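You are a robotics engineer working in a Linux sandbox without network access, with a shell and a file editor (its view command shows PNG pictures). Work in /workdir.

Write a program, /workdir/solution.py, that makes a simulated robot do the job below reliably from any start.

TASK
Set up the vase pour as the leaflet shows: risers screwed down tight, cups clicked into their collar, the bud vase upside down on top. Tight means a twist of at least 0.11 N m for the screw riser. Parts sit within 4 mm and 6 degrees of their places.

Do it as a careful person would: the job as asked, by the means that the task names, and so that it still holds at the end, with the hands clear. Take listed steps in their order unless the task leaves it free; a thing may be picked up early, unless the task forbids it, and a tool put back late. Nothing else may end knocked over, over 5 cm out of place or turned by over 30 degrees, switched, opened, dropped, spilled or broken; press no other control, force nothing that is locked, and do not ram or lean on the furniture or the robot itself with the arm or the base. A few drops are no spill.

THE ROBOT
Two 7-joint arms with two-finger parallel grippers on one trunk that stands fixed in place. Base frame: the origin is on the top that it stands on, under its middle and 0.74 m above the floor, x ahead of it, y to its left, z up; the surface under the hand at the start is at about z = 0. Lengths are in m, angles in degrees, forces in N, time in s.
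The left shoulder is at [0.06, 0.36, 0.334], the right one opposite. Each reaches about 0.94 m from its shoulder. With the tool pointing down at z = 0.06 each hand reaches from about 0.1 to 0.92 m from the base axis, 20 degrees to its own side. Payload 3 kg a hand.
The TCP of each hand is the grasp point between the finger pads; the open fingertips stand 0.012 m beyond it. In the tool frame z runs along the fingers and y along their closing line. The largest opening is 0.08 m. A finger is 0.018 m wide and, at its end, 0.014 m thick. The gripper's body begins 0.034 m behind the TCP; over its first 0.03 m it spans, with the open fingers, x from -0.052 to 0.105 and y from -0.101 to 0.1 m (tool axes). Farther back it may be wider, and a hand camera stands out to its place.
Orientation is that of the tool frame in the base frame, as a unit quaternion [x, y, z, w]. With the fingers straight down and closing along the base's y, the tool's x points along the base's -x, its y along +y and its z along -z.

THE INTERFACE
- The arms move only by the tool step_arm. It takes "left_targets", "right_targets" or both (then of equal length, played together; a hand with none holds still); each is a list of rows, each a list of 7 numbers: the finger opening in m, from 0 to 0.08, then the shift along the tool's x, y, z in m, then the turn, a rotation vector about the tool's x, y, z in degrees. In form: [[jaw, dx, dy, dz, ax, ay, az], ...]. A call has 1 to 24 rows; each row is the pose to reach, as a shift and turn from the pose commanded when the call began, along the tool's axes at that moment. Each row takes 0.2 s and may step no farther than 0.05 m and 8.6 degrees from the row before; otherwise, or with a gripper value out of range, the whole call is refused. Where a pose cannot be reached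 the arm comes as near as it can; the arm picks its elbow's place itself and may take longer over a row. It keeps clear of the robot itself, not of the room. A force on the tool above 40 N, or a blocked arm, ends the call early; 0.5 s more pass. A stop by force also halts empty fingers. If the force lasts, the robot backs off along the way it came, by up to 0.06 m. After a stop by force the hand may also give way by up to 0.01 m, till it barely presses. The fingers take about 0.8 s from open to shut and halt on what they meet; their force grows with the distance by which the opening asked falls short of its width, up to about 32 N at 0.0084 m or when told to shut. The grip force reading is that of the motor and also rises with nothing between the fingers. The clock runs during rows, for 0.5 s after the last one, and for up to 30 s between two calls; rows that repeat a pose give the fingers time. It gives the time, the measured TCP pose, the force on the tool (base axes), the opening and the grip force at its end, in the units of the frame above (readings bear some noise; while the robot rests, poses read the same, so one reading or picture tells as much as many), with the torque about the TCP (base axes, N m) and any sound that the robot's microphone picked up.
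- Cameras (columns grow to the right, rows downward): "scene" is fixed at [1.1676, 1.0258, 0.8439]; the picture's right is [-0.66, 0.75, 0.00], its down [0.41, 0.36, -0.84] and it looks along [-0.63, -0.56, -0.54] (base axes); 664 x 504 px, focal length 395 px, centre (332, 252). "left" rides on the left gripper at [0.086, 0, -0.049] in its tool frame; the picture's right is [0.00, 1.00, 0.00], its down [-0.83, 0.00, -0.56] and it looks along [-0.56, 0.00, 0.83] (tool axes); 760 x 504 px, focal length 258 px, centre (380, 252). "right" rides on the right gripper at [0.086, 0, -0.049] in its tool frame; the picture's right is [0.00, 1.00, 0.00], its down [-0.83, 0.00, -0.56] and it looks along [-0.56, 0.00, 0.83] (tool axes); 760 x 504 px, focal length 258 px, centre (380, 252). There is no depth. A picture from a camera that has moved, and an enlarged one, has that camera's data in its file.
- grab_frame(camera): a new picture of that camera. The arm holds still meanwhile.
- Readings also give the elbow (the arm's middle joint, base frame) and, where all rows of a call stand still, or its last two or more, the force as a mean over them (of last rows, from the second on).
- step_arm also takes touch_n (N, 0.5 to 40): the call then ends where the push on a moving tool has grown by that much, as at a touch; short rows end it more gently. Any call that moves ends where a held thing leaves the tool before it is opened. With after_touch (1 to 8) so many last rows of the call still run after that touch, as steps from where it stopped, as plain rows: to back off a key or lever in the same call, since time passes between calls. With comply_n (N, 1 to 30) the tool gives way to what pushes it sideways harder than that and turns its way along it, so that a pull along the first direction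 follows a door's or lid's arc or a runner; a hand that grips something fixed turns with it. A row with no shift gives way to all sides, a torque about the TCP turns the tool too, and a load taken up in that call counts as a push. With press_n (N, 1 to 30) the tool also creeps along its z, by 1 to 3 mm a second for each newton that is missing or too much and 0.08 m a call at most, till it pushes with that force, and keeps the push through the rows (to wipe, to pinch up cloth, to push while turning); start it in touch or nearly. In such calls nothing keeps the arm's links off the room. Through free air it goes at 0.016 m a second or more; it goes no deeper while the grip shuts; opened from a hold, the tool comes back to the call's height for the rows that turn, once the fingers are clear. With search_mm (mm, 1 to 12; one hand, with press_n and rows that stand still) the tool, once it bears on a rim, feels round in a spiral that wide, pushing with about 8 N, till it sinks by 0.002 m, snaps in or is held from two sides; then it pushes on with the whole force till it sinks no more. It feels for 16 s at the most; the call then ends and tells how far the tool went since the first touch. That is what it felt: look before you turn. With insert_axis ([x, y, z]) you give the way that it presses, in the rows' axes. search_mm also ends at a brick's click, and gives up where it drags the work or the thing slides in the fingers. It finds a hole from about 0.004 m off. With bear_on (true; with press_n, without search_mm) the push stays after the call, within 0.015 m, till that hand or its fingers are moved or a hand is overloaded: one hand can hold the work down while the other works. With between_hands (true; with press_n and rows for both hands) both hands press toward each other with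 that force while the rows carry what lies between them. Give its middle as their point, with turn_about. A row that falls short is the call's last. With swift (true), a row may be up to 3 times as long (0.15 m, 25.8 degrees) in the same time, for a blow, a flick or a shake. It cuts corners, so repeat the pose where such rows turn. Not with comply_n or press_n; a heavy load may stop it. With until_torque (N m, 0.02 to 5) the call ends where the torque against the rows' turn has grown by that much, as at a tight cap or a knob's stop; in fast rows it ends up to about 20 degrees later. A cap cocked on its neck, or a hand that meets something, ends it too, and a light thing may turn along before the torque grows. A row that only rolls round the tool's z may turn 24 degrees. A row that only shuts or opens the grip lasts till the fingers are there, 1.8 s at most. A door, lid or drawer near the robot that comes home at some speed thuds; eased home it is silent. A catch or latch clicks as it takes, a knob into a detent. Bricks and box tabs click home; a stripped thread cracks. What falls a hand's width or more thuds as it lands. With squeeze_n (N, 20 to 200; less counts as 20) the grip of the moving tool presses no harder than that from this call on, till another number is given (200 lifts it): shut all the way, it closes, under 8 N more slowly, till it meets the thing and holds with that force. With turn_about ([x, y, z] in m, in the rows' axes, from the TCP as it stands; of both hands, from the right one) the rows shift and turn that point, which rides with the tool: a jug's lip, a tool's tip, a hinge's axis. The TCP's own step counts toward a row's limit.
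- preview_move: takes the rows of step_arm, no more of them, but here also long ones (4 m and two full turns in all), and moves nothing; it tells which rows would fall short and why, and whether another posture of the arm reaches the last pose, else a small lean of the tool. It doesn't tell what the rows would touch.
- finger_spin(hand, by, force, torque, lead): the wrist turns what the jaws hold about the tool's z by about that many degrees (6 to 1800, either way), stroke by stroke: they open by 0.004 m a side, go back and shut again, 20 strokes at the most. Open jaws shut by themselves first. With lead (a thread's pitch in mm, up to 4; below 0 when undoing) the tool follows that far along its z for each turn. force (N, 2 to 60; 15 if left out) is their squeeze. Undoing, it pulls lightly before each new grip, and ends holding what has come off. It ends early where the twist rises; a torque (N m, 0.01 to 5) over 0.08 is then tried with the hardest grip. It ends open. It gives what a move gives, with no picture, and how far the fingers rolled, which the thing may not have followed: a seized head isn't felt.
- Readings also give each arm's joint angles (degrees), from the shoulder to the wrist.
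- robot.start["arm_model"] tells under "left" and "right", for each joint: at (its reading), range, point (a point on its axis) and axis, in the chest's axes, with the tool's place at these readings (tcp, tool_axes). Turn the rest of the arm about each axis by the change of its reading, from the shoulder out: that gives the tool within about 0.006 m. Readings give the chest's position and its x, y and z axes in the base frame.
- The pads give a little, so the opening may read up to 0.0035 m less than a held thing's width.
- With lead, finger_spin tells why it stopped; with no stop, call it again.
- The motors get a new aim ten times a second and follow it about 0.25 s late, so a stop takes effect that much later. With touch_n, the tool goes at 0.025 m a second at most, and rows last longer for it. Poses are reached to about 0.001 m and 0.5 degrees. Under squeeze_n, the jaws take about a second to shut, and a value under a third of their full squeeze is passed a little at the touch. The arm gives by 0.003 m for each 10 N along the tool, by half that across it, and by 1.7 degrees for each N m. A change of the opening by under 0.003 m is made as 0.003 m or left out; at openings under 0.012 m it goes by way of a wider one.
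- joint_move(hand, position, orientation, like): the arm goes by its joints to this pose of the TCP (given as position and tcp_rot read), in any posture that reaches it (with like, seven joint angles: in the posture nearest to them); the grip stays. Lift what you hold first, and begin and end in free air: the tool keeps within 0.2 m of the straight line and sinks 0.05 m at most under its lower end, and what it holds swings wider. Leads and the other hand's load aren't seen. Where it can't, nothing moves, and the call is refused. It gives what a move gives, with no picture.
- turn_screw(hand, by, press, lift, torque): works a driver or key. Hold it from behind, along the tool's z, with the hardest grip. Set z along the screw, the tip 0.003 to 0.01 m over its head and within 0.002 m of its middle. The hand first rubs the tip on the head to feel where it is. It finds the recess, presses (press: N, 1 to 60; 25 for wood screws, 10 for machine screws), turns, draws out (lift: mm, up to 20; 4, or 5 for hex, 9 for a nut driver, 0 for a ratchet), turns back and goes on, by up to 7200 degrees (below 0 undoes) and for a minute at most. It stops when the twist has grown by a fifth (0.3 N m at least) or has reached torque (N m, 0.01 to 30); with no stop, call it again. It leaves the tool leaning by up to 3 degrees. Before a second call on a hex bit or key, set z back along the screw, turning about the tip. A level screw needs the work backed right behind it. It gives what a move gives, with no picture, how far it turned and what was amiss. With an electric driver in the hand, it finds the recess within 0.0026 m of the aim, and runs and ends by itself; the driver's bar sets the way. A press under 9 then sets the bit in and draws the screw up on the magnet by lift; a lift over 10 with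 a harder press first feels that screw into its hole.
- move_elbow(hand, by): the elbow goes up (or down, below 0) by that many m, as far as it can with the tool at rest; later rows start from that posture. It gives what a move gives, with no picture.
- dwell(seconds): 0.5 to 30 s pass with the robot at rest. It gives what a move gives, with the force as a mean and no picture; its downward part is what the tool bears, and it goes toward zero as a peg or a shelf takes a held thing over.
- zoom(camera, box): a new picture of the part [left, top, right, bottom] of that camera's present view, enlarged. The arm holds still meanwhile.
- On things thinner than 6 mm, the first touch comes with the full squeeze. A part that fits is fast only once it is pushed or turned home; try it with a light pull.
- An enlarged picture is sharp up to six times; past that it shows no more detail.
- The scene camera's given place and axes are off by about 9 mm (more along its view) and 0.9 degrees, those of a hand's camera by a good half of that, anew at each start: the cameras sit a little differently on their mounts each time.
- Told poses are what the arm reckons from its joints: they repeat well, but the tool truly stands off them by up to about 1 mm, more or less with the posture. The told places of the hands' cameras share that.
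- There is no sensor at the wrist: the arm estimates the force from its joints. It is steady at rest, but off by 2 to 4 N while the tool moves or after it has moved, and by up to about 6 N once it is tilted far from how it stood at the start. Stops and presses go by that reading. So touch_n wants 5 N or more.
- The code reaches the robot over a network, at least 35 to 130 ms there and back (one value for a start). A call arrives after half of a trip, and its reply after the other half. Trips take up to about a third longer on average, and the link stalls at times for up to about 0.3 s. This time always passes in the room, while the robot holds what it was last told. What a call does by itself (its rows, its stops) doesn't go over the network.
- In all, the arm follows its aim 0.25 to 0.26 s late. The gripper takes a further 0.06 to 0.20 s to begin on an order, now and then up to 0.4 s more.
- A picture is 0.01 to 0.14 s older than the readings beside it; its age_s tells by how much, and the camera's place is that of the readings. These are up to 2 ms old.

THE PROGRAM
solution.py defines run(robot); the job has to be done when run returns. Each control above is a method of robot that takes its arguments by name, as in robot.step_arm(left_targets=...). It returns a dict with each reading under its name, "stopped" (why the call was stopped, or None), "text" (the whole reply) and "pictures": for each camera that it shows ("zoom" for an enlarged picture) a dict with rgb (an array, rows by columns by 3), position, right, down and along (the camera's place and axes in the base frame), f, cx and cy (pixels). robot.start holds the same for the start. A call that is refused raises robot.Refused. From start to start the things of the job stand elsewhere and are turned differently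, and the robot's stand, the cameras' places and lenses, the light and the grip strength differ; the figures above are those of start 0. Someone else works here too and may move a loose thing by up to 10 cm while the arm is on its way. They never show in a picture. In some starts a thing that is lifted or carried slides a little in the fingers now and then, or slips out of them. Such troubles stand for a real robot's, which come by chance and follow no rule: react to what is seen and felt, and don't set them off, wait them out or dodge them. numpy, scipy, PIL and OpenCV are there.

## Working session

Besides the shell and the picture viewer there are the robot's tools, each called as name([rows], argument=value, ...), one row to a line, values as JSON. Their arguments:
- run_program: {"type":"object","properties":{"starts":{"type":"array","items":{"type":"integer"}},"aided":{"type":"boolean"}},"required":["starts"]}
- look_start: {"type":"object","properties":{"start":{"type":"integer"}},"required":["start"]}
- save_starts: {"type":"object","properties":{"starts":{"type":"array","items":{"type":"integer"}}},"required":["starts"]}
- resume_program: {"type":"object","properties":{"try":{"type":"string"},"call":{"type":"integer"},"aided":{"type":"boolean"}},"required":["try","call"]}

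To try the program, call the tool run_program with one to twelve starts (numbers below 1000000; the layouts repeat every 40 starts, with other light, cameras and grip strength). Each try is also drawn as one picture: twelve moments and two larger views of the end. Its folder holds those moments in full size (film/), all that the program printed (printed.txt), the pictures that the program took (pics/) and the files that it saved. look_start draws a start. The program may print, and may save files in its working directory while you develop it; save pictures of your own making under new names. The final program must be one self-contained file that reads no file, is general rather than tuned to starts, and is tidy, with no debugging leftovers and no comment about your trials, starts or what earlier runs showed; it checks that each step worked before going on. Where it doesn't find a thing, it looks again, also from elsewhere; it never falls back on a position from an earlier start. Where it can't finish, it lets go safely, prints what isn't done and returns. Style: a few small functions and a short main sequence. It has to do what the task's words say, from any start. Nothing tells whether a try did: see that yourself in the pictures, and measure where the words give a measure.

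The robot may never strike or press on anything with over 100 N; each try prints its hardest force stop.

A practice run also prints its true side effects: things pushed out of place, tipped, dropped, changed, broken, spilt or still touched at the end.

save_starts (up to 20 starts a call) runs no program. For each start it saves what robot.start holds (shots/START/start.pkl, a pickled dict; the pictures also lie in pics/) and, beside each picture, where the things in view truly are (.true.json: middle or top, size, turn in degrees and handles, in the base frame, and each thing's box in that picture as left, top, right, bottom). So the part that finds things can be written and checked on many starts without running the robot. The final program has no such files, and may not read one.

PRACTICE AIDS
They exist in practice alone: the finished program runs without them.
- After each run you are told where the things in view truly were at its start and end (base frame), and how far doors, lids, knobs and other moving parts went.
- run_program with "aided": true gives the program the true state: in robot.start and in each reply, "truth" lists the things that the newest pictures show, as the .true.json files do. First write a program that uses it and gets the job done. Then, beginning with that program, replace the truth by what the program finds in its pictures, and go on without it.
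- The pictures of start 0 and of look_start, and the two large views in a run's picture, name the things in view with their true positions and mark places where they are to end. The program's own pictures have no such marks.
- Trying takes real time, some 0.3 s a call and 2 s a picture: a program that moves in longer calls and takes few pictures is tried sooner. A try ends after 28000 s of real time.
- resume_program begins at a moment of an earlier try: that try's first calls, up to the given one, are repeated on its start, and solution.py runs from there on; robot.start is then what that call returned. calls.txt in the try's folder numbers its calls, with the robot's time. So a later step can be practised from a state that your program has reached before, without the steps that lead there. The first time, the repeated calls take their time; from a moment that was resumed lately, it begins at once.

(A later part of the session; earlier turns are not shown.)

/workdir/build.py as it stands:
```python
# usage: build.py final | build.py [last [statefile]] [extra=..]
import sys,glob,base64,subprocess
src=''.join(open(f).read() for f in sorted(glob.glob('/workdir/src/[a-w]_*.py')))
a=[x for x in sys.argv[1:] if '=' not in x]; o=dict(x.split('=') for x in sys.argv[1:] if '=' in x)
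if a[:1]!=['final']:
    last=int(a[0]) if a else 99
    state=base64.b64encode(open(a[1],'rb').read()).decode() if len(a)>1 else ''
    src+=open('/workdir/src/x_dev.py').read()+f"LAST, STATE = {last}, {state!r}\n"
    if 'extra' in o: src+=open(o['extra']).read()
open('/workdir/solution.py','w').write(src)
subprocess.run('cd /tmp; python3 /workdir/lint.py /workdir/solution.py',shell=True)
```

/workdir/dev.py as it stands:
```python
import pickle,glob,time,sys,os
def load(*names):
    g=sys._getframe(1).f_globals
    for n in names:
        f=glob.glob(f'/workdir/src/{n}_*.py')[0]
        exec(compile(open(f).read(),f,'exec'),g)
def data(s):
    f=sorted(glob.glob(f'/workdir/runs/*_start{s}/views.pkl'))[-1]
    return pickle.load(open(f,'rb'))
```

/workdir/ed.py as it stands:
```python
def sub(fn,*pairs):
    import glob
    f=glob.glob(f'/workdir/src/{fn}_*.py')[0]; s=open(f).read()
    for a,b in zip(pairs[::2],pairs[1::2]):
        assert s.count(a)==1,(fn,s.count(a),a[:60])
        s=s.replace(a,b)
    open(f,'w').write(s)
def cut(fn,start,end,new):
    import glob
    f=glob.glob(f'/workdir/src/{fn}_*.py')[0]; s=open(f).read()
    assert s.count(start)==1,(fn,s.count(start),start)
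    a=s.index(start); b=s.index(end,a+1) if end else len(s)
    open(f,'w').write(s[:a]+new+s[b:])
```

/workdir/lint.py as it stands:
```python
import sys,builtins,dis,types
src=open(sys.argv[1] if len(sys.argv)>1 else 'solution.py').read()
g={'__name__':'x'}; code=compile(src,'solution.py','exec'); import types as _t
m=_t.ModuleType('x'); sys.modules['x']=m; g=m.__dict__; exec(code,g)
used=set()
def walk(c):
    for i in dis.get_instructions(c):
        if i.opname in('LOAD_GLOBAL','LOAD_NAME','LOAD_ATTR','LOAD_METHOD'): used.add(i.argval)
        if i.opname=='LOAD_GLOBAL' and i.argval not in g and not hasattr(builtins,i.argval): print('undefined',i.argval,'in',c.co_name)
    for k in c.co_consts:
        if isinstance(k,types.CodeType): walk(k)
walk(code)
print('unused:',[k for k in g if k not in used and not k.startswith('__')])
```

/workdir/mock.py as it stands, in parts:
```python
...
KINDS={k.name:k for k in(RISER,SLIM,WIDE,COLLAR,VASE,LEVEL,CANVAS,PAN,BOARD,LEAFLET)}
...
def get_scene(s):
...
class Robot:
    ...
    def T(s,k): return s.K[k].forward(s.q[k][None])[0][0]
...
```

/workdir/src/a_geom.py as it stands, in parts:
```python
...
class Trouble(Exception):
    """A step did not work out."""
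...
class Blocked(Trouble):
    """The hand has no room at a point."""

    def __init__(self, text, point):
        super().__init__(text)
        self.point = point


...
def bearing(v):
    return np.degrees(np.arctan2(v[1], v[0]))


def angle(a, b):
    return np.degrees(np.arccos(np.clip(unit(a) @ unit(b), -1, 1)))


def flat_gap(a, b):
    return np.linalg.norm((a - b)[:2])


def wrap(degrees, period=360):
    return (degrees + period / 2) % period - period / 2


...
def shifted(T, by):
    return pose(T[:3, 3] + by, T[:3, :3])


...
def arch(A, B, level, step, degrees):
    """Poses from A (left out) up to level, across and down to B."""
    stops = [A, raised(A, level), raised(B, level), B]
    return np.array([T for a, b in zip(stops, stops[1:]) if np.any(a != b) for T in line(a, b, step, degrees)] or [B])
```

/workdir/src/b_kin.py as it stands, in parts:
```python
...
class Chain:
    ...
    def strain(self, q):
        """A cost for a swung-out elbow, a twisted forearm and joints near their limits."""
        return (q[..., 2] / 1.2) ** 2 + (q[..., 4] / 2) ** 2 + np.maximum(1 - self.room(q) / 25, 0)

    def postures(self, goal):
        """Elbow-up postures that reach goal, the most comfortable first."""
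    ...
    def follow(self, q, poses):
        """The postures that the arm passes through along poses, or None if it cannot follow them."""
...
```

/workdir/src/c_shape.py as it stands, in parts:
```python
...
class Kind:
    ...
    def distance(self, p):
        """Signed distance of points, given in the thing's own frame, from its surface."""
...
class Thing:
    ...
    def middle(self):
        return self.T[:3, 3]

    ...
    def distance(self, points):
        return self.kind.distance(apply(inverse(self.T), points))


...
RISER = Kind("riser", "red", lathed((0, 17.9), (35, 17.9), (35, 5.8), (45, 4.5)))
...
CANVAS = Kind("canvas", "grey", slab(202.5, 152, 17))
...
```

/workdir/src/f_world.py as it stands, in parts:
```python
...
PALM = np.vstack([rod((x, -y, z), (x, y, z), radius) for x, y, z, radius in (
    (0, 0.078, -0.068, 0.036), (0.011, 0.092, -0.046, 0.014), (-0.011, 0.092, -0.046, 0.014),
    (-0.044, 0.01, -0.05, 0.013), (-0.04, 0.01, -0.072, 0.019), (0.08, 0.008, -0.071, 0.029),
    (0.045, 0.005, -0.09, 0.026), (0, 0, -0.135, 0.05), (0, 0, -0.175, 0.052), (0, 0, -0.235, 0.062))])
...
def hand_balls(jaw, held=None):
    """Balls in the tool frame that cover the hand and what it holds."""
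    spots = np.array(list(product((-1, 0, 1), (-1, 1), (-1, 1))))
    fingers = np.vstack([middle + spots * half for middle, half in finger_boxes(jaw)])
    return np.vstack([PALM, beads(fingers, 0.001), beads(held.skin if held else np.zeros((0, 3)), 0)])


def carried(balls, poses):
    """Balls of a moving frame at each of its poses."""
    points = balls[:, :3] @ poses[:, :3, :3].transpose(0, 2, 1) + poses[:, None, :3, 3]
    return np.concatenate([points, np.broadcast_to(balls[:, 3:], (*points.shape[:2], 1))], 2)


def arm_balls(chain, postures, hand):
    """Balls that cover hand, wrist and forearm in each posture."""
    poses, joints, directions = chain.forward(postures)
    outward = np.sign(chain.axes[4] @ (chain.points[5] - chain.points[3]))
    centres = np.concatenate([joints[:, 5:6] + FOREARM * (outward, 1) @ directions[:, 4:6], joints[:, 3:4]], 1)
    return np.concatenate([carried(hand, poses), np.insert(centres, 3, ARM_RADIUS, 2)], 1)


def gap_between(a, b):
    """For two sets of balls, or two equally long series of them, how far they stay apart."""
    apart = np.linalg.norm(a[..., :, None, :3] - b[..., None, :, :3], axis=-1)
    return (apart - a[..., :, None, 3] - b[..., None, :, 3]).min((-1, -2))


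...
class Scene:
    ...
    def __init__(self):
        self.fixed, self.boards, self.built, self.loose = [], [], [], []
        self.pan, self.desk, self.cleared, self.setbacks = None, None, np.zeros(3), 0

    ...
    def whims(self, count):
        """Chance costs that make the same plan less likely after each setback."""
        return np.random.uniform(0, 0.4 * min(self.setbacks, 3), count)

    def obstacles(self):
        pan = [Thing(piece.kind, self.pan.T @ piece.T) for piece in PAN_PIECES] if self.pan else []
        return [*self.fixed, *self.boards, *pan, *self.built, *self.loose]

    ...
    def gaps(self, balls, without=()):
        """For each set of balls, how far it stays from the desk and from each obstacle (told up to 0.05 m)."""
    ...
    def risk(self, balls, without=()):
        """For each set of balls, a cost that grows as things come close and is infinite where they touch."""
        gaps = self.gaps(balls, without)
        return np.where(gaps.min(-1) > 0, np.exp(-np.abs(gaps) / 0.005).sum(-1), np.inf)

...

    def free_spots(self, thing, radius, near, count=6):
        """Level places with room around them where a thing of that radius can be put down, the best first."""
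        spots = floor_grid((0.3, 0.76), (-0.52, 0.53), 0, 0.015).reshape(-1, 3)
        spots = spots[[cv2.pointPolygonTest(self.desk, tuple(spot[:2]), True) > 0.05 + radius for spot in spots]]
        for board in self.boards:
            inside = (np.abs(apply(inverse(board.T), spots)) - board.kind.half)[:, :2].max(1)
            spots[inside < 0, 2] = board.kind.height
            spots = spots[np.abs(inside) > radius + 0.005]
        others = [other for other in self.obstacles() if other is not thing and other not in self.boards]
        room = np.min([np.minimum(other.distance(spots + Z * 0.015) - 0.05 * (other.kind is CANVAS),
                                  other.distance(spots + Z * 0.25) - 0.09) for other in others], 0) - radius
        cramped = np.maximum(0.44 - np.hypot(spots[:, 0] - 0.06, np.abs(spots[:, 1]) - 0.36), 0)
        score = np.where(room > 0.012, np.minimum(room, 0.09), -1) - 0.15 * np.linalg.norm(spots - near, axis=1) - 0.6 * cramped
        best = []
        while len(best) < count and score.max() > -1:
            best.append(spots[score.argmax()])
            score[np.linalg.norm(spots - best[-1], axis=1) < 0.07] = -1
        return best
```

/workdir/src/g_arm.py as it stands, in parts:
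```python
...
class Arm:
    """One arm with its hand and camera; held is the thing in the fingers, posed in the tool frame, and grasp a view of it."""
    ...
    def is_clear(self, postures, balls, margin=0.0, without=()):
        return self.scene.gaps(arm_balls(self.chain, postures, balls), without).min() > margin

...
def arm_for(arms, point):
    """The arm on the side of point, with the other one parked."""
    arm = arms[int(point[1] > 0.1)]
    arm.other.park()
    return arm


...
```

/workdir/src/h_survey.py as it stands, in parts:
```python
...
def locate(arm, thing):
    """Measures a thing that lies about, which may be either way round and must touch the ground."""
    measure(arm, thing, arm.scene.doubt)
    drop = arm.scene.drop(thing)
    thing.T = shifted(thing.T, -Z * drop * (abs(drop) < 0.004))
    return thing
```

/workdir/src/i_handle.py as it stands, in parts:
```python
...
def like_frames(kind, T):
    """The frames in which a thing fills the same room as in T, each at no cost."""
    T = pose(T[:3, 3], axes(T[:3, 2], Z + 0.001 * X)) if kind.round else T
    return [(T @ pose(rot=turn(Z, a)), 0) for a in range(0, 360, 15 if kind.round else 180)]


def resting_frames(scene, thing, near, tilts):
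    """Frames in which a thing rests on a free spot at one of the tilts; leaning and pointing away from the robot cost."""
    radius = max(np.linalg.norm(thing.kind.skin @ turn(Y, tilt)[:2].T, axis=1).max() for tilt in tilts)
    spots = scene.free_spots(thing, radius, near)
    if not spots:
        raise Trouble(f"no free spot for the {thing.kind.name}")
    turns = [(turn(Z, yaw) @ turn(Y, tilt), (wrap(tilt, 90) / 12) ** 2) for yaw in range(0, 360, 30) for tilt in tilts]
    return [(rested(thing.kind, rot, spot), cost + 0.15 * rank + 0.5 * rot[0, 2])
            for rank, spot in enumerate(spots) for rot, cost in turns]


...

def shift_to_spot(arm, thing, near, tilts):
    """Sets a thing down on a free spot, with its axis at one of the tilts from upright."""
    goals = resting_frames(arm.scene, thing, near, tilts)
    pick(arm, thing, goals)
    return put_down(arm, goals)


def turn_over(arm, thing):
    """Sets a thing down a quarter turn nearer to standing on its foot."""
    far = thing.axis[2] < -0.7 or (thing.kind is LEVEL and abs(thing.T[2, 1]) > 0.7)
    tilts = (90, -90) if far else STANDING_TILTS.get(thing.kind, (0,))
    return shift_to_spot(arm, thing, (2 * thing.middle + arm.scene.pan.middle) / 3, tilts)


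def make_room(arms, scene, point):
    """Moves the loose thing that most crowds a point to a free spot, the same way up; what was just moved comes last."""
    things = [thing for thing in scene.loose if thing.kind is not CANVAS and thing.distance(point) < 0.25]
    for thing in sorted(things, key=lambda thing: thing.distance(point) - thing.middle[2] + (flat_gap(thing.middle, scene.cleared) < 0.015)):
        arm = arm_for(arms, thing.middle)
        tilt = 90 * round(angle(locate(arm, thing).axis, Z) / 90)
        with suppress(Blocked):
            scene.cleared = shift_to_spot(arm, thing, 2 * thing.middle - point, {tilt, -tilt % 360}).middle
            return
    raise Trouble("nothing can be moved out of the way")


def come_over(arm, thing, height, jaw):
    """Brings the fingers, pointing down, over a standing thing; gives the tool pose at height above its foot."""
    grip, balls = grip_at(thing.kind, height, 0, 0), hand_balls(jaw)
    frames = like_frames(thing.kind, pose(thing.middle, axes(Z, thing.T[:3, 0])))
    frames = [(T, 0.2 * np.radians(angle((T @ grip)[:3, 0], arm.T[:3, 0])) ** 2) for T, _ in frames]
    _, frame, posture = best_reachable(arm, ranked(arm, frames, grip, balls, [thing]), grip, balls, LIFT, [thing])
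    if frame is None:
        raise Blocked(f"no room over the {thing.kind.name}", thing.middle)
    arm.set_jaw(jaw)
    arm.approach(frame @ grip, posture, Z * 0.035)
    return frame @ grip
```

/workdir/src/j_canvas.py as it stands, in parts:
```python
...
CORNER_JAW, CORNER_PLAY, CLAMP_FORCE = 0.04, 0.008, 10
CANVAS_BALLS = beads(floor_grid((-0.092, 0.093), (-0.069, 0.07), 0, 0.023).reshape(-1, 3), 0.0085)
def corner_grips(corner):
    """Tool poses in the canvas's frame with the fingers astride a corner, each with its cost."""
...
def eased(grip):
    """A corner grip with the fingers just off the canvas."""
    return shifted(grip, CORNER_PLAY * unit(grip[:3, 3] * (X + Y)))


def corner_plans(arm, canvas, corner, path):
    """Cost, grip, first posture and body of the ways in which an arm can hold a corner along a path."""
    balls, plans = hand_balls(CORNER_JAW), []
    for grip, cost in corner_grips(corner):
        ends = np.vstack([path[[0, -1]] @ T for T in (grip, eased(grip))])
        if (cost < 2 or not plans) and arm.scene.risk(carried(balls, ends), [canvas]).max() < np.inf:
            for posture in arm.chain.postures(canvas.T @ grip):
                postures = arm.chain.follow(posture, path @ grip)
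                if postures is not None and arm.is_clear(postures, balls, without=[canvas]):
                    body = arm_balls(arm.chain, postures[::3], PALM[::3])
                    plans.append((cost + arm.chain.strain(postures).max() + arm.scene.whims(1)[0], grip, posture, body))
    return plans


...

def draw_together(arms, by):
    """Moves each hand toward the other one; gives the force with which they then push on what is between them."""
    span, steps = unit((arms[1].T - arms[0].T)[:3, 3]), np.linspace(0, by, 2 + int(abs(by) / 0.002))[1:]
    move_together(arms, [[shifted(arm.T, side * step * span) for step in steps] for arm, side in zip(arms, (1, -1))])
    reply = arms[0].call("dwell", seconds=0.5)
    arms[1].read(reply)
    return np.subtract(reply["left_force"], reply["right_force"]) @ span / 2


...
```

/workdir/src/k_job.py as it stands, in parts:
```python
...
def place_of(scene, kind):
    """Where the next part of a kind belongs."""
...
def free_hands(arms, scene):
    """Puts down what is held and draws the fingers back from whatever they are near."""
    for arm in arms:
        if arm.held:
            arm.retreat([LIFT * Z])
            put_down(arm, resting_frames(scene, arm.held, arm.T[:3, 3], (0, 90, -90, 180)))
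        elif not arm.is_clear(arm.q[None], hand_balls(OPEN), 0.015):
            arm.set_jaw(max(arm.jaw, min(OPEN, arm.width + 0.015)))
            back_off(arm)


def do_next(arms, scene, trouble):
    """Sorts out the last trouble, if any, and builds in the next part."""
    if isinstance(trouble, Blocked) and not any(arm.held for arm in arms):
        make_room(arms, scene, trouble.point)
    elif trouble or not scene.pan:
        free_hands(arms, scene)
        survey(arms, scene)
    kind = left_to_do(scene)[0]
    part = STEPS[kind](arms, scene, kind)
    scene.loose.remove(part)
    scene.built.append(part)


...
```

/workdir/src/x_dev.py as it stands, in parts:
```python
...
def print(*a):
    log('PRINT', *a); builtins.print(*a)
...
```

```bash
cd /workdir && cat > t32.py <<'E'
from mock import *
import sys
for s in map(int,sys.argv[1:]):
    sc=get_scene(s); _,_,start=data(s); R=Robot(start)
    for t in [*sc.loose,sc.pan,*sc.boards]: t.kind=KINDS[t.kind.name]
    sc.setbacks=0
    sc.loose=[t for t in sc.loose if t.kind is not RISER]
    for k in range(4): sc.built.append(Thing(RISER,shifted(place_of(sc,RISER),-Z*0.0075)))
    arms=[Arm(R,k,sc) for k in('right','left')]; arms[0].other,arms[1].other=arms[::-1]
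    c=[t for t in sc.loose if t.kind is CANVAS][0]; place=place_of(sc,CANVAS)
    print(s,'canvas',c.middle.round(3),'yaw %.0f'%bearing(c.T[:3,0]),'pan',sc.pan.middle.round(3),'yaw %.0f'%bearing(sc.pan.T[:3,0]),[(t.kind.name,t.middle.round(2)) for t in sc.loose+sc.fixed])
    for height in (0.09,0.115,0.145):
      for (goal, _), (a, b) in product(like_frames(CANVAS, place), product((-1, 1), repeat=2)):
        corner, path = a * X + b * Y, np.array([c.T, *arch(c.T, goal, height, 0.02, 5)])
        if (c.T[:3, :3] @ corner)[1] < 0:
            g=sc.gaps(carried(CANVAS_BALLS, path[3:-2]), [c]).min()
            P=[corner_plans(arm, c, side * corner, path) for arm, side in zip(arms, (1, -1))]
            gg=max([gap_between(r[3],l[3]).min() for r,l in product(*P)] or [-9])
            why=[]
            for arm,side,p in zip(arms,(1,-1),P):
                if not p:
                    w={}
                    for grip,cost in corner_grips(side*corner):
                        balls=hand_balls(CORNER_JAW); ends=np.vstack([path[[0, -1]] @ T for T in (grip, eased(grip))])
                        obs=['desk']+[o.kind.name+str(o.middle.round(2)) for o in sc.obstacles() if o is not c]
                        G_=sc.gaps(carried(balls,ends),[c]).min(0)
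                        if G_.min()<=0: k='ends '+obs[G_.argmin()]
                        else:
                            k='noposture'
                            for q in arm.chain.postures(c.T@grip):
                                ps=arm.chain.follow(q,path@grip)
                                if ps is None: k='nofollow' if k=='noposture' else k
                                else: k='way '+obs[sc.gaps(arm_balls(arm.chain,ps,balls),[c]).min(0).argmin()]
                        w[k]=w.get(k,0)+1
                    why.append((arm.side,w))
            print('  h',height,'turn %.0f'%wrap(bearing(goal[:3,0])-bearing(c.T[:3,0])),'corner',(c.T[:3,:3]@corner).round(1),'gap %.3f'%g,[len(p) for p in P],'arms gap %.3f'%gg,why)
E
python3 t32.py 9 4 7
```

```text
9 canvas [0.635 0.354 0.046] yaw 91 pan [0.596 0.051 0.01 ] yaw -5 [('canvas', array([0.63, 0.35, 0.05])), ('wide cup', array([0.46, 0.49, 0.04])), ('vase', array([0.48, 0.24, 0.06])), ('slim cup', array([ 0.52, -0.23,  0.03])), ('collar', array([ 0.51, -0.35,  0.02])), ('level', array([ 0.7 , -0.16,  0.02])), ('leaflet', array([0.25, 0.11, 0.13])), ('obstacle', array([ 0.5 , -0.62,  0.5 ])), ('obstacle', array([0.63, 0.35, 0.03])), ('obstacle', array([ 0.05, -0.36,  0.07])), ('obstacle', array([0.05, 0.36, 0.07])), ('obstacle', array([ 0.42, -0.48,  0.09]))]
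  h 0.09 turn -97 corner [ 1. -1.  0.] gap 0.015 [0, 23] arms gap -9.000 [('right', {'noposture': 20})]
  h 0.09 turn -97 corner [-1. -1.  0.] gap 0.015 [0, 36] arms gap -9.000 [('right', {'ends vase[0.48 0.24 0.06]': 18, 'noposture': 2})]
  h 0.09 turn 83 corner [ 1. -1.  0.] gap -0.007 [0, 0] arms gap -9.000 [('right', {'noposture': 20}), ('left', {'way vase[0.48 0.24 0.06]': 11, 'ends wide cup[0.46 0.49 0.04]': 9})]
  h 0.09 turn 83 corner [-1. -1.  0.] gap -0.007 [0, 2] arms gap -9.000 [('right', {'ends vase[0.48 0.24 0.06]': 18, 'noposture': 2})]
  h 0.115 turn -97 corner [ 1. -1.  0.] gap 0.012 [0, 23] arms gap -9.000 [('right', {'noposture': 20})]
  h 0.115 turn -97 corner [-1. -1.  0.] gap 0.012 [0, 36] arms gap -9.000 [('right', {'ends vase[0.48 0.24 0.06]': 18, 'noposture': 2})]
  h 0.115 turn 83 corner [ 1. -1.  0.] gap -0.007 [0, 0] arms gap -9.000 [('right', {'noposture': 20}), ('left', {'way vase[0.48 0.24 0.06]': 11, 'ends wide cup[0.46 0.49 0.04]': 9})]
  h 0.115 turn 83 corner [-1. -1.  0.] gap -0.007 [0, 6] arms gap -9.000 [('right', {'ends vase[0.48 0.24 0.06]': 18, 'noposture': 2})]
  h 0.145 turn -97 corner [ 1. -1.  0.] gap 0.026 [0, 23] arms gap -9.000 [('right', {'noposture': 20})]
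  h 0.145 turn -97 corner [-1. -1.  0.] gap 0.026 [0, 36] arms gap -9.000 [('right', {'ends vase[0.48 0.24 0.06]': 18, 'noposture': 2})]
  h 0.145 turn 83 corner [ 1. -1.  0.] gap 0.023 [0, 11] arms gap -9.000 [('right', {'noposture': 20})]
  h 0.145 turn 83 corner [-1. -1.  0.] gap 0.023 [0, 6] arms gap -9.000 [('right', {'ends vase[0.48 0.24 0.06]': 18, 'noposture': 2})]
4 canvas [0.638 0.387 0.047] yaw 93 pan [0.546 0.072 0.01 ] yaw 94 [('canvas', array([0.64, 0.39, 0.05])), ('wide cup', array([0.38, 0.45, 0.04])), ('vase', array([0.45, 0.31, 0.06])), ('slim cup', array([ 0.54, -0.16,  0.02])), ('collar', array([ 0.67, -0.13,  0.02])), ('level', array([ 0.69, -0.21,  0.02])), ('leaflet', array([0.24, 0.02, 0.13])), ('obstacle', array([ 0.5 , -0.61,  0.5 ])), ('obstacle', array([0.64, 0.39, 0.03])), ('obstacle', array([ 0.05, -0.36,  0.07])), ('obstacle', array([0.05, 0.36, 0.07])), ('obstacle', array([ 0.4 , -0.47,  0.08]))]
  h 0.09 turn 1 corner [ 1. -1.  0.] gap 0.024 [0, 8] arms gap -9.000 [('right', {'noposture': 20})]
  h 0.09 turn 1 corner [-1. -1.  0.] gap 0.024 [0, 69] arms gap -9.000 [('right', {'ends vase[0.45 0.31 0.06]': 16, 'noposture': 4})]
  h 0.09 turn -179 corner [ 1. -1.  0.] gap 0.006 [0, 40] arms gap -9.000 [('right', {'noposture': 18, 'ends vase[0.45 0.31 0.06]': 2})]
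  h 0.09 turn -179 corner [-1. -1.  0.] gap 0.006 [0, 27] arms gap -9.000 [('right', {'ends vase[0.45 0.31 0.06]': 16, 'noposture': 4})]
  h 0.115 turn 1 corner [ 1. -1.  0.] gap 0.021 [0, 31] arms gap -9.000 [('right', {'noposture': 20})]
  h 0.115 turn 1 corner [-1. -1.  0.] gap 0.021 [0, 69] arms gap -9.000 [('right', {'ends vase[0.45 0.31 0.06]': 16, 'noposture': 4})]
  h 0.115 turn -179 corner [ 1. -1.  0.] gap 0.002 [0, 40] arms gap -9.000 [('right', {'noposture': 18, 'ends vase[0.45 0.31 0.06]': 2})]
  h 0.115 turn -179 corner [-1. -1.  0.] gap 0.002 [0, 27] arms gap -9.000 [('right', {'ends vase[0.45 0.31 0.06]': 16, 'noposture': 4})]
  h 0.145 turn 1 corner [ 1. -1.  0.] gap 0.026 [0, 42] arms gap -9.000 [('right', {'noposture': 20})]
  h 0.145 turn 1 corner [-1. -1.  0.] gap 0.026 [0, 69] arms gap -9.000 [('right', {'ends vase[0.45 0.31 0.06]': 16, 'noposture': 4})]
  h 0.145 turn -179 corner [ 1. -1.  0.] gap 0.025 [0, 40] arms gap -9.000 [('right', {'noposture': 18, 'ends vase[0.45 0.31 0.06]': 2})]
  h 0.145 turn -179 corner [-1. -1.  0.] gap 0.025 [0, 27] arms gap -9.000 [('right', {'ends vase[0.45 0.31 0.06]': 16, 'noposture': 4})]
7 canvas [0.635 0.35  0.046] yaw 90 pan [0.593 0.061 0.01 ] yaw -24 [('canvas', array([0.63, 0.35, 0.05])), ('wide cup', array([0.38, 0.38, 0.04])), ('vase', array([0.49, 0.3 , 0.06])), ('slim cup', array([ 0.56, -0.22,  0.03])), ('collar', array([ 0.5 , -0.3 ,  0.02])), ('level', array([ 0.68, -0.21,  0.02])), ('leaflet', array([0.28, 0.09, 0.13])), ('obstacle', array([ 0.5 , -0.62,  0.5 ])), ('obstacle', array([0.63, 0.35, 0.03])), ('obstacle', array([ 0.05, -0.36,  0.07])), ('obstacle', array([0.05, 0.36, 0.07])), ('obstacle', array([ 0.41, -0.48,  0.09]))]
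  h 0.09 turn -115 corner [ 1. -1.  0.] gap 0.023 [0, 44] arms gap -9.000 [('right', {'noposture': 18, 'ends leaflet[0.28 0.09 0.13]': 2})]
  h 0.09 turn -115 corner [-1. -1.  0.] gap 0.023 [0, 42] arms gap -9.000 [('right', {'ends vase[0.49 0.3  0.06]': 20})]
  h 0.09 turn 65 corner [ 1. -1.  0.] gap -0.008 [0, 0] arms gap -9.000 [('right', {'noposture': 20}), ('left', {'way vase[0.49 0.3  0.06]': 11, 'way leaflet[0.28 0.09 0.13]': 5, 'nofollow': 2, 'ends leaflet[0.28 0.09 0.13]': 2})]
  h 0.09 turn 65 corner [-1. -1.  0.] gap -0.008 [0, 12] arms gap -9.000 [('right', {'ends vase[0.49 0.3  0.06]': 20})]
  h 0.115 turn -115 corner [ 1. -1.  0.] gap 0.019 [0, 44] arms gap -9.000 [('right', {'noposture': 18, 'ends leaflet[0.28 0.09 0.13]': 2})]
  h 0.115 turn -115 corner [-1. -1.  0.] gap 0.019 [0, 42] arms gap -9.000 [('right', {'ends vase[0.49 0.3  0.06]': 20})]
  h 0.115 turn 65 corner [ 1. -1.  0.] gap -0.008 [0, 0] arms gap -9.000 [('right', {'noposture': 20}), ('left', {'way vase[0.49 0.3  0.06]': 10, 'way leaflet[0.28 0.09 0.13]': 6, 'nofollow': 2, 'ends leaflet[0.28 0.09 0.13]': 2})]
  h 0.115 turn 65 corner [-1. -1.  0.] gap -0.008 [0, 28] arms gap -9.000 [('right', {'ends vase[0.49 0.3  0.06]': 20})]
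  h 0.145 turn -115 corner [ 1. -1.  0.] gap 0.026 [0, 44] arms gap -9.000 [('right', {'noposture': 18, 'ends leaflet[0.28 0.09 0.13]': 2})]
  h 0.145 turn -115 corner [-1. -1.  0.] gap 0.026 [0, 42] arms gap -9.000 [('right', {'ends vase[0.49 0.3  0.06]': 20})]
  h 0.145 turn 65 corner [ 1. -1.  0.] gap 0.022 [0, 20] arms gap -9.000 [('right', {'noposture': 20})]
  h 0.145 turn 65 corner [-1. -1.  0.] gap 0.022 [0, 25] arms gap -9.000 [('right', {'ends vase[0.49 0.3  0.06]': 20})]
```

View /workdir/shots/9/pics/000_scene.png

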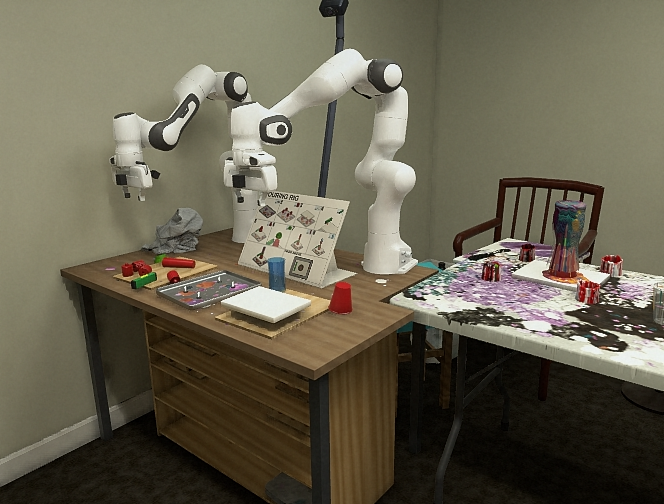

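```bash
cd /workdir && cat > e1.py <<'E'
from ed import *
sub('a','''    """The hand has no room at a point."""

    def __init__(self, text, point):
        super().__init__(text)
        self.point = point
''','''    """Something is in the room that a hand needs; that room is given by the points in it."""

    def __init__(self, text, room):
        super().__init__(text)
        self.room = np.reshape(room, (-1, 3))
''')
sub('f','''self.pan, self.desk, self.cleared, self.setbacks = None, None, np.zeros(3), 0''','''self.pan, self.desk, self.cleared, self.setbacks = None, None, np.zeros(3), 0''',
'''    def free_spots(self, thing, radius, near, count=6):
        """Level places with room around them where a thing of that radius can be put down, the best first."""''',
'''    def free_spots(self, thing, radius, liking, count=6):
        """Level places with room around them where a thing of that radius can be put down, the best liked first."""''',
'''- 0.15 * np.linalg.norm(spots - near, axis=1) - 0.6 * cramped''','''+ liking(spots) - 0.6 * cramped''')
sub('i','''def resting_frames(scene, thing, near, tilts):''','''def near_to(point):
    return lambda spots: -0.15 * np.linalg.norm(spots - point, axis=1)


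def resting_frames(scene, thing, liking, tilts):''',
'scene.free_spots(thing, radius, near)','scene.free_spots(thing, radius, liking)',
'def shift_to_spot(arm, thing, near, tilts):','def shift_to_spot(arm, thing, liking, tilts):',
'resting_frames(arm.scene, thing, near, tilts)','resting_frames(arm.scene, thing, liking, tilts)',
'shift_to_spot(arm, thing, (2 * thing.middle + arm.scene.pan.middle) / 3, tilts)','shift_to_spot(arm, thing, near_to((2 * thing.middle + arm.scene.pan.middle) / 3), tilts)')
cut('i','def make_room','def come_over','''def make_room(arms, scene, room):
    """Moves the loose thing that most crowds a room to a spot away from it; what was just moved comes last."""
    def crowding(thing):
        return thing.middle[2] - thing.distance(room).min() - (flat_gap(thing.middle, scene.cleared) < 0.015)

    def liking(spots):
        apart = np.linalg.norm(spots[:, None] + Z * thing.kind.height - room, axis=2).min(1)
        return near_to(thing.middle)(spots) + np.minimum(apart - 0.11, 0)

    things = [thing for thing in scene.loose if thing.kind is not CANVAS and thing.distance(room).min() < 0.25]
    for thing in sorted(things, key=crowding, reverse=True):
        arm = arm_for(arms, thing.middle)
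        tilt = 90 * round(angle(locate(arm, thing).axis, Z) / 90)
        with suppress(Blocked):
            scene.cleared = shift_to_spot(arm, thing, liking, {tilt, -tilt % 360}).middle
            return
    raise Trouble("nothing can be moved out of the way")


''')
cut('j','def corner_plans','def draw_together','''def corner_plans(arm, canvas, corner, path, without):
    """Cost, grip, first posture and body of the ways in which an arm can hold a corner along a path."""
    balls, plans = hand_balls(CORNER_JAW), []
    for grip, cost in corner_grips(corner):
        ends = np.vstack([path[[0, -1]] @ T for T in (grip, eased(grip))])
        if (cost < 2 or not plans) and arm.scene.risk(carried(balls, ends), without).max() < np.inf:
            for posture in arm.chain.postures(canvas.T @ grip):
                postures = arm.chain.follow(posture, path @ grip)
                if postures is not None and arm.is_clear(postures, balls, without=without):
                    body = arm_balls(arm.chain, postures[::3], PALM[::3])
                    plans.append((cost + arm.chain.strain(postures).max() + arm.scene.whims(1)[0], grip, posture, body))
    return plans


def best_carry(arms, canvas, place, without):
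    """The goal, the carrying height and each arm's plan that keep the arms farthest from trouble, or None."""
    for height in (0.09, 0.115, 0.145):
        options = []
        for (goal, _), (a, b) in product(like_frames(CANVAS, place), product((-1, 1), repeat=2)):
            corner, path = a * X + b * Y, np.array([canvas.T, *arch(canvas.T, goal, height, 0.02, 5)])
            if (canvas.T[:3, :3] @ corner)[1] < 0 and arms[0].scene.gaps(carried(CANVAS_BALLS, path[3:-2]), without).min() > 0.008:
                for right, left in product(*(corner_plans(arm, canvas, side * corner, path, without) for arm, side in zip(arms, (1, -1)))):
                    gap = gap_between(right[3], left[3]).min()
                    if gap > 0.01:
                        options.append((right[0] + left[0] + 0.1 / gap, goal, height, (right, left)))
        if options:
            return min(options, key=lambda option: option[0])[1:]


def plan_carry(arms, canvas, place):
    """The goal, the carrying height, and each arm's grip and posture."""
    if best := best_carry(arms, canvas, place, [canvas]):
        return *best[:2], [plan[1:3] for plan in best[2]]
    best = best_carry(arms, canvas, place, arms[0].scene.loose)
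    raise Blocked("no room to carry the canvas", [plan[3][..., :3] for plan in best[2]] if best else canvas.middle)


''')
sub('k','resting_frames(scene, arm.held, arm.T[:3, 3], (0, 90, -90, 180))','resting_frames(scene, arm.held, near_to(arm.T[:3, 3]), (0, 90, -90, 180))','trouble.point','trouble.room')
E
python3 e1.py && python3 build.py && (timeout 500 python3 mock.py 9 4 -v > o1.txt 2>&1 & timeout 500 python3 mock.py 7 6 -v > o2.txt 2>&1; wait; cat o1.txt o2.txt | grep -v glide)
```

```text
unused: []
Setback: no room to handle the riser
   pick right riser [ 0.622 -0.104  0.021] tilt 108 tool tilt 18 cam z 0.31 pitch 90 t 0.6
      put riser [ 0.675 -0.4    0.018] tilt 90
   pick right riser [ 0.675 -0.4    0.018] tilt 90 tool tilt 8 cam z -0.13 pitch 82 t 0.3
      put riser [ 0.585 -0.175  0.035] tilt 0
   pick right riser [ 0.585 -0.175  0.032] tilt 0 tool tilt 0 cam z -0.00 pitch 0 t 0.5
   pick right riser [ 0.639 -0.244  0.027] tilt 91 tool tilt 31 cam z -0.51 pitch 60 t 0.4
      put riser [ 0.585 -0.16   0.034] tilt 0
   pick right riser [ 0.585 -0.16   0.032] tilt 0 tool tilt 0 cam z -0.00 pitch 0 t 0.5
   pick right riser [ 0.678 -0.296  0.031] tilt 0 tool tilt 0 cam z -0.00 pitch 0 t 0.5
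   pick right riser [ 0.62  -0.314  0.028] tilt 88 tool tilt 20 cam z -0.35 pitch 67 t 1.3
      put riser [ 0.675 -0.295  0.034] tilt 0
   pick right riser [ 0.675 -0.295  0.032] tilt 0 tool tilt 0 cam z -0.00 pitch 0 t 0.6
Setback: no room to carry the canvas
   pick left vase [0.478 0.24  0.061] tilt 180 tool tilt 68 cam z 0.92 pitch 112 t 2.0
      put vase [0.405 0.38  0.052] tilt 180
   carry 0.09 turn 83 [([0.57, 0.26], 15, 'out'), ([0.7, 0.45], 15, 'out')] t 5
   pick right level [ 0.698 -0.162  0.022] tilt 0 tool tilt 0 cam z 0.00 pitch 0 t 0.1
   pick left wide cup [0.464 0.489 0.043] tilt 10 tool tilt 10 cam z 0.17 pitch 0 t 0.4
   pick right collar [ 0.509 -0.349  0.02 ] tilt 16 tool tilt 7 cam z 0.10 pitch 10 t 0.2
   pick right slim cup [ 0.515 -0.226  0.027] tilt 88 tool tilt 13 cam z 0.22 pitch 75 t 3.5
   pick left vase [0.405 0.38  0.052] tilt 180 tool tilt 82 cam z 0.99 pitch 97 t 1.2
9 sim 1308 s, calls 356, pics 134, cpu 46 built 10
Setback: no room to handle the riser
   pick right riser [ 0.597 -0.09   0.02 ] tilt 85 tool tilt 5 cam z -0.00 pitch 90 t 0.4
      put riser [ 0.69  -0.385  0.018] tilt 90
   pick right riser [ 0.69  -0.385  0.018] tilt 90 tool tilt 30 cam z -0.50 pitch 60 t 0.5
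   pick right riser [ 0.694 -0.283  0.028] tilt 95 tool tilt 35 cam z -0.57 pitch 60 t 0.4
   pick right riser [ 0.634 -0.302  0.028] tilt 87 tool tilt 34 cam z 0.56 pitch 53 t 2.2
      put riser [ 0.63  -0.31   0.034] tilt 0
   pick right riser [ 0.63  -0.31   0.032] tilt 0 tool tilt 0 cam z -0.00 pitch 0 t 0.5
   pick right riser [ 0.559 -0.234  0.027] tilt 89 tool tilt 36 cam z -0.59 pitch 53 t 1.5
Setback: no room to carry the canvas
   pick left vase [0.454 0.306 0.061] tilt 180 tool tilt 68 cam z 0.92 pitch 112 t 1.9
      put vase [0.39  0.305 0.052] tilt 180
   carry 0.09 turn 1 [([0.57, 0.29], 15, 'in'), ([0.7, 0.48], 15, 'out')] t 8
   pick right level [ 0.695 -0.209  0.022] tilt 0 tool tilt 0 cam z 0.00 pitch 0 t 0.1
   pick left wide cup [0.377 0.448 0.037] tilt 0 tool tilt 10 cam z 0.17 pitch 10 t 1.3
   pick right collar [ 0.671 -0.129  0.021] tilt 0 tool tilt 0 cam z -0.00 pitch 0 t 0.2
   pick right slim cup [ 0.538 -0.163  0.026] tilt 88 tool tilt 13 cam z -0.23 pitch 75 t 2.9
   pick left vase [0.39  0.305 0.052] tilt 180 tool tilt 82 cam z 0.99 pitch 97 t 1.3
4 sim 1283 s, calls 340, pics 118, cpu 57 built 10
   pick right riser [ 0.735 -0.357  0.018] tilt 94 tool tilt 26 cam z -0.44 pitch 67 t 0.4
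   pick right riser [ 0.541 -0.133  0.028] tilt 86 tool tilt 48 cam z 0.74 pitch 38 t 0.4
   pick right riser [ 0.694 -0.29   0.028] tilt 88 tool tilt 13 cam z -0.22 pitch 75 t 0.6
      put riser [ 0.45  -0.145  0.034] tilt 0
   pick right riser [ 0.45  -0.145  0.032] tilt 0 tool tilt 0 cam z -0.00 pitch 0 t 0.5
   pick right riser [ 0.612 -0.284  0.027] tilt 89 tool tilt 14 cam z -0.24 pitch 75 t 0.5
      put riser [ 0.45  -0.145  0.034] tilt 0
   pick right riser [ 0.45  -0.145  0.032] tilt 0 tool tilt 0 cam z -0.00 pitch 0 t 0.5
Setback: no room to carry the canvas
   pick left vase [0.494 0.3   0.061] tilt 180 tool tilt 68 cam z 0.92 pitch 112 t 1.0
      put vase [0.42  0.515 0.052] tilt 180
   carry 0.09 turn 65 [([0.57, 0.26], 15, 'out'), ([0.7, 0.44], 15, 'out')] t 7
   pick right level [ 0.68  -0.213  0.022] tilt 0 tool tilt 0 cam z -0.00 pitch 0 t 0.1
   pick left wide cup [0.383 0.379 0.037] tilt 0 tool tilt 10 cam z 0.17 pitch 10 t 1.2
   pick right collar [ 0.501 -0.295  0.021] tilt 0 tool tilt 0 cam z -0.00 pitch 0 t 0.2
   pick right slim cup [ 0.56  -0.221  0.026] tilt 89 tool tilt 14 cam z -0.24 pitch 75 t 2.8
   pick left vase [0.42  0.515 0.052] tilt 180 tool tilt 83 cam z 0.99 pitch 97 t 1.2
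7 sim 1267 s, calls 329, pics 116, cpu 47 built 10
   pick right riser [ 0.697 -0.254  0.028] tilt 87 tool tilt 27 cam z -0.46 pitch 60 t 0.6
   pick right riser [ 0.699 -0.335  0.029] tilt 84 tool tilt 31 cam z -0.52 pitch 53 t 1.4
   pick right riser [ 0.659 -0.393  0.027] tilt 89 tool tilt 29 cam z -0.49 pitch 60 t 1.1
Setback: no room to handle the riser
   pick right riser [ 0.626 -0.308  0.027] tilt 89 tool tilt 1 cam z -0.00 pitch 90 t 0.3
      put riser [ 0.69  -0.385  0.027] tilt 90
   pick right riser [ 0.69  -0.385  0.027] tilt 90 tool tilt 45 cam z 0.71 pitch 45 t 0.6
   carry 0.115 turn 74 [([0.6, 0.16], 5, 'in'), ([0.7, 0.37], 15, 'out')] t 10
Setback: no room to handle the level
   pick right slim cup [ 0.551 -0.276  0.026] tilt 89 tool tilt 1 cam z 0.02 pitch 90 t 1.7
      put slim cup [ 0.66  -0.325  0.027] tilt 89
   pick right level [ 0.558 -0.221  0.022] tilt 0 tool tilt 20 cam z 0.34 pitch 20 t 0.1
   pick left wide cup [0.483 0.172 0.046] tilt 0 tool tilt 0 cam z -0.00 pitch 0 t 0.4
   pick right collar [ 0.568 -0.418  0.025] tilt 8 tool tilt 8 cam z 0.14 pitch 0 t 0.3
   pick right slim cup [ 0.66  -0.325  0.026] tilt 89 tool tilt 51 cam z 0.78 pitch 38 t 3.2
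   pick left vase [0.363 0.295 0.027] tilt 92 tool tilt 17 cam z 0.29 pitch 75 t 4.9
6 sim 1243 s, calls 317, pics 112, cpu 37 built 10
```

run_program(starts=[1,2,7,9], aided=true)

```text
start 1: the program ran to its end; ended at 1322 s after 446 calls; force stops 0; side effects: none; picture: runs/023_start1/film.png
truly, at the start (base frame, m): drip pan middle [0.457, 0.027, 0.014], turned -167.0 degrees; white canvas middle [0.497, 0.344, 0.045], turned 88.0 degrees; pocket level middle [0.532, -0.183, 0.023], turned -169.0 degrees; wide cup middle [0.356, 0.268, 0.047], turned -174.0 degrees; bud vase middle [0.334, 0.379, 0.061], turned 11.0 degrees; screw riser middle [0.592, -0.302, 0.026], turned 114.0 degrees; screw riser middle [0.585, -0.244, 0.032], turned 101.0 degrees; screw riser middle [0.526, -0.332, 0.032], turned 101.0 degrees; screw riser middle [0.418, -0.185, 0.026], turned 2.0 degrees; cup collar middle [0.454, -0.391, 0.021], turned -75.0 degrees; slim cup middle [0.438, -0.266, 0.026], turned 77.0 degrees; parts board middle [0.478, -0.27, 0.005], turned 101.0 degrees; parts board middle [0.447, 0.346, 0.025], turned 88.0 degrees; leaflet middle [0.163, -0.047, 0.133], turned 88.0 degrees; paint-stained t-shirt middle [0.24, -0.535, 0.054], its own corners (two of the hem, then the upper outer ends) [[0.219, -0.629, 0.002], [0.223, -0.592, 0.001], [0.318, -0.634, 0.021], [0.256, -0.63, 0.002]], the middle of its top edge [0.239, -0.486, 0.099], 12% lying open
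truly, at the end (base frame, m): drip pan middle [0.458, 0.025, 0.014], turned -170.0 degrees; white canvas middle [0.468, 0.041, 0.061], turned -8.0 degrees; pocket level middle [0.532, -0.183, 0.023], turned -169.0 degrees; wide cup middle [0.6, 0.515, 0.038], turned -130.0 degrees; bud vase middle [0.334, 0.379, 0.061], turned 11.0 degrees; screw riser middle [0.402, -0.024, 0.035], turned -163.0 degrees; screw riser middle [0.388, 0.052, 0.035], turned 103.0 degrees; screw riser middle [0.528, -0.001, 0.035], turned 117.0 degrees; cup collar middle [0.454, -0.391, 0.021], turned -75.0 degrees; slim cup middle [0.438, -0.266, 0.026], turned 77.0 degrees; paint-stained t-shirt middle [0.24, -0.535, 0.054], its own corners (two of the hem, then the upper outer ends) [[0.219, -0.629, 0.002], [0.223, -0.592, 0.001], [0.318, -0.634, 0.021], [0.256, -0.63, 0.002]], the middle of its top edge [0.239, -0.486, 0.099], 12% lying open; parts board middle [0.447, 0.346, 0.025], turned 88.0 degrees; parts board middle [0.478, -0.27, 0.005], turned 101.0 degrees
Setback: the canvas did not get to its place
Setback: the right hand was held up
Setback: no room to carry the canvas
Setback: no room to carry the canvas
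Setback: nothing can be moved out of the way
Looking again: the right hand was held up
Setback: no room to carry the canvas
Setback: nothing can be moved out of the way
Setback: joint_move was refused: it found no way there; nothing moved
Setback: no room to carry the canvas
Not done: canvas, level, wide cup, collar, slim cup, vase

start 2: the program ran to its end; ended at 2356 s after 1103 calls; force stops 1, the hardest at 40 N; side effects: none; picture: runs/023_start2/film.png
truly, at the start (base frame, m): drip pan middle [0.572, 0.057, 0.014], turned 4.0 degrees; white canvas middle [0.634, 0.35, 0.045], turned 89.0 degrees; pocket level middle [0.626, -0.174, 0.023], turned 77.0 degrees; wide cup middle [0.485, 0.415, 0.047], turned -171.0 degrees; bud vase middle [0.369, 0.304, 0.052], turned -143.0 degrees; screw riser middle [0.694, -0.245, 0.026], turned -149.0 degrees; screw riser middle [0.699, -0.173, 0.026], turned -135.0 degrees; screw riser middle [0.636, -0.279, 0.032], turned 95.0 degrees; screw riser middle [0.524, -0.317, 0.026], turned 95.0 degrees; cup collar middle [0.535, -0.243, 0.022], turned 6.0 degrees; slim cup middle [0.511, -0.18, 0.067], turned 95.0 degrees; parts board middle [0.584, 0.351, 0.025], turned 89.0 degrees; parts board middle [0.595, -0.213, 0.005], turned 95.0 degrees; paint-stained t-shirt middle [0.34, -0.485, 0.054], its own corners (two of the hem, then the upper outer ends) [[0.319, -0.579, 0.002], [0.323, -0.542, 0.001], [0.418, -0.583, 0.021], [0.356, -0.58, 0.002]], the middle of its top edge [0.339, -0.436, 0.099], 12% lying open; leaflet middle [0.258, 0.022, 0.133], turned 101.0 degrees
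truly, at the end (base frame, m): drip pan middle [0.567, 0.054, 0.014], turned 3.0 degrees; white canvas middle [0.567, 0.055, 0.057], turned -177.0 degrees; pocket level middle [0.486, 0.051, 0.079], turned 93.0 degrees; wide cup middle [0.567, 0.054, 0.102], turned 175.0 degrees; bud vase middle [0.566, 0.055, 0.214], turned -68.0 degrees; screw riser middle [0.629, 0.096, 0.035], turned -148.0 degrees; screw riser middle [0.632, 0.019, 0.035], turned -150.0 degrees; screw riser middle [0.505, 0.013, 0.035], turned 96.0 degrees; screw riser middle [0.501, 0.09, 0.035], turned -136.0 degrees; cup collar middle [0.567, 0.054, 0.142], turned -13.0 degrees; slim cup middle [0.567, 0.054, 0.201], turned 81.0 degrees; paint-stained t-shirt middle [0.34, -0.485, 0.054], its own corners (two of the hem, then the upper outer ends) [[0.319, -0.579, 0.002], [0.323, -0.542, 0.001], [0.418, -0.583, 0.021], [0.356, -0.58, 0.002]], the middle of its top edge [0.339, -0.436, 0.099], 12% lying open; parts board middle [0.584, 0.351, 0.025], turned 89.0 degrees; parts board middle [0.595, -0.213, 0.005], turned 95.0 degrees
Setback: the canvas did not get to its place
Setback: the wide cup has moved
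Setback: the wide cup has moved
Setback: the wide cup has moved
Setback: the collar has moved
Setback: the collar has moved
Setback: the collar has moved
Setback: the collar has moved
Setback: the collar has moved
Setback: the collar has moved
Setback: the collar has moved
Setback: the collar has moved
Not done: canvas, slim cup, vase

start 7: the program ran to its end; ended at 1727 s after 672 calls; force stops 1, the hardest at 40 N; side effects: none; picture: runs/023_start7/film.png
truly, at the start (base frame, m): drip pan middle [0.592, 0.062, 0.014], turned -24.0 degrees; white canvas middle [0.633, 0.35, 0.045], turned 91.0 degrees; pocket level middle [0.679, -0.212, 0.023], turned -50.0 degrees; wide cup middle [0.382, 0.379, 0.038], turned -105.0 degrees; bud vase middle [0.493, 0.301, 0.061], turned 6.0 degrees; screw riser middle [0.734, -0.357, 0.017], turned 77.0 degrees; screw riser middle [0.54, -0.134, 0.026], turned -163.0 degrees; screw riser middle [0.612, -0.284, 0.026], turned -150.0 degrees; screw riser middle [0.693, -0.29, 0.026], turned -170.0 degrees; cup collar middle [0.502, -0.295, 0.022], turned -33.0 degrees; slim cup middle [0.559, -0.221, 0.026], turned -122.0 degrees; parts board middle [0.556, -0.23, 0.005], turned 86.0 degrees; paint-stained t-shirt middle [0.34, -0.485, 0.054], its own corners (two of the hem, then the upper outer ends) [[0.319, -0.579, 0.002], [0.323, -0.542, 0.001], [0.418, -0.583, 0.021], [0.356, -0.58, 0.002]], the middle of its top edge [0.339, -0.436, 0.099], 12% lying open; parts board middle [0.583, 0.35, 0.025], turned 91.0 degrees; leaflet middle [0.278, 0.089, 0.133], turned 90.0 degrees
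truly, at the end (base frame, m): drip pan middle [0.59, 0.059, 0.014], turned -28.0 degrees; white canvas middle [0.591, 0.059, 0.057], turned 152.0 degrees; pocket level middle [0.679, -0.212, 0.023], turned -50.0 degrees; wide cup middle [0.569, 0.516, 0.038], turned -45.0 degrees; bud vase middle [0.42, 0.515, 0.052], turned -80.0 degrees; screw riser middle [0.665, 0.064, 0.035], turned 10.0 degrees; screw riser middle [0.551, 0.123, 0.035], turned -169.0 degrees; screw riser middle [0.629, -0.004, 0.035], turned -31.0 degrees; screw riser middle [0.516, 0.055, 0.035], turned -30.0 degrees; cup collar middle [0.502, -0.295, 0.022], turned -33.0 degrees; slim cup middle [0.559, -0.221, 0.026], turned -122.0 degrees; paint-stained t-shirt middle [0.34, -0.485, 0.054], its own corners (two of the hem, then the upper outer ends) [[0.319, -0.579, 0.002], [0.323, -0.542, 0.001], [0.418, -0.583, 0.021], [0.356, -0.58, 0.002]], the middle of its top edge [0.339, -0.436, 0.099], 12% lying open; parts board middle [0.583, 0.35, 0.025], turned 91.0 degrees; parts board middle [0.556, -0.23, 0.005], turned 86.0 degrees
Setback: the riser has moved
Setback: the riser is not where it was
Setback: the riser has moved
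Setback: no room to carry the canvas
Setback: the hands did not meet the canvas
Setback: the left hand was held up
Setback: no room to carry the canvas
Setback: no room to carry the canvas
Setback: no room to carry the canvas
Setback: no room to carry the canvas
Setback: no room to carry the canvas
Setback: nothing can be moved out of the way
Not done: canvas, level, wide cup, collar, slim cup, vase

start 9: the program ran to its end; ended at 1596 s after 513 calls; force stops 0; side effects: none; picture: runs/023_start9/film.png
truly, at the start (base frame, m): drip pan middle [0.596, 0.05, 0.014], turned -5.0 degrees; white canvas middle [0.635, 0.353, 0.045], turned 92.0 degrees; pocket level middle [0.698, -0.162, 0.023], turned 14.0 degrees; wide cup middle [0.464, 0.488, 0.042], turned -1.0 degrees; bud vase middle [0.478, 0.24, 0.061], turned -143.0 degrees; screw riser middle [0.679, -0.296, 0.032], turned 93.0 degrees; screw riser middle [0.64, -0.243, 0.026], turned -51.0 degrees; screw riser middle [0.621, -0.314, 0.026], turned -91.0 degrees; screw riser middle [0.622, -0.104, 0.022], turned 165.0 degrees; cup collar middle [0.51, -0.349, 0.021], turned 14.0 degrees; slim cup middle [0.516, -0.225, 0.026], turned 28.0 degrees; parts board middle [0.565, -0.232, 0.005], turned 93.0 degrees; leaflet middle [0.256, 0.11, 0.133], turned 88.0 degrees; parts board middle [0.585, 0.351, 0.025], turned 92.0 degrees; paint-stained t-shirt middle [0.34, -0.485, 0.054], its own corners (two of the hem, then the upper outer ends) [[0.319, -0.579, 0.002], [0.323, -0.542, 0.001], [0.418, -0.583, 0.021], [0.356, -0.58, 0.002]], the middle of its top edge [0.339, -0.436, 0.099], 12% lying open
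truly, at the end (base frame, m): drip pan middle [0.588, 0.038, 0.014], turned -9.0 degrees; white canvas middle [0.644, 0.287, 0.043], turned 116.0 degrees; pocket level middle [0.698, -0.162, 0.023], turned 14.0 degrees; wide cup middle [0.481, 0.516, 0.038], turned 15.0 degrees; bud vase middle [0.322, -0.208, 0.027], turned -120.0 degrees; screw riser middle [0.645, -0.01, 0.035], turned 103.0 degrees; screw riser middle [0.53, 0.085, 0.035], turned 57.0 degrees; screw riser middle [0.657, 0.066, 0.035], turned 32.0 degrees; screw riser middle [0.519, 0.009, 0.035], turned 147.0 degrees; cup collar middle [0.51, -0.349, 0.021], turned 14.0 degrees; slim cup middle [0.516, -0.225, 0.026], turned 28.0 degrees; paint-stained t-shirt middle [0.34, -0.485, 0.054], its own corners (two of the hem, then the upper outer ends) [[0.319, -0.579, 0.002], [0.323, -0.542, 0.001], [0.418, -0.583, 0.021], [0.356, -0.58, 0.002]], the middle of its top edge [0.339, -0.436, 0.099], 12% lying open; parts board middle [0.585, 0.351, 0.025], turned 92.0 degrees; parts board middle [0.565, -0.232, 0.005], turned 93.0 degrees
Setback: no room to handle the riser
Setback: no room to carry the canvas
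Setback: the left hand was held up
Setback: no room to carry the canvas
Setback: the left hand was held up
Setback: the left hand was held up
Setback: the canvas did not get to its place
Setback: no room to carry the canvas
Setback: no room to carry the canvas
Setback: no room to carry the canvas
Not done: canvas, level, wide cup, collar, slim cup, vase
```

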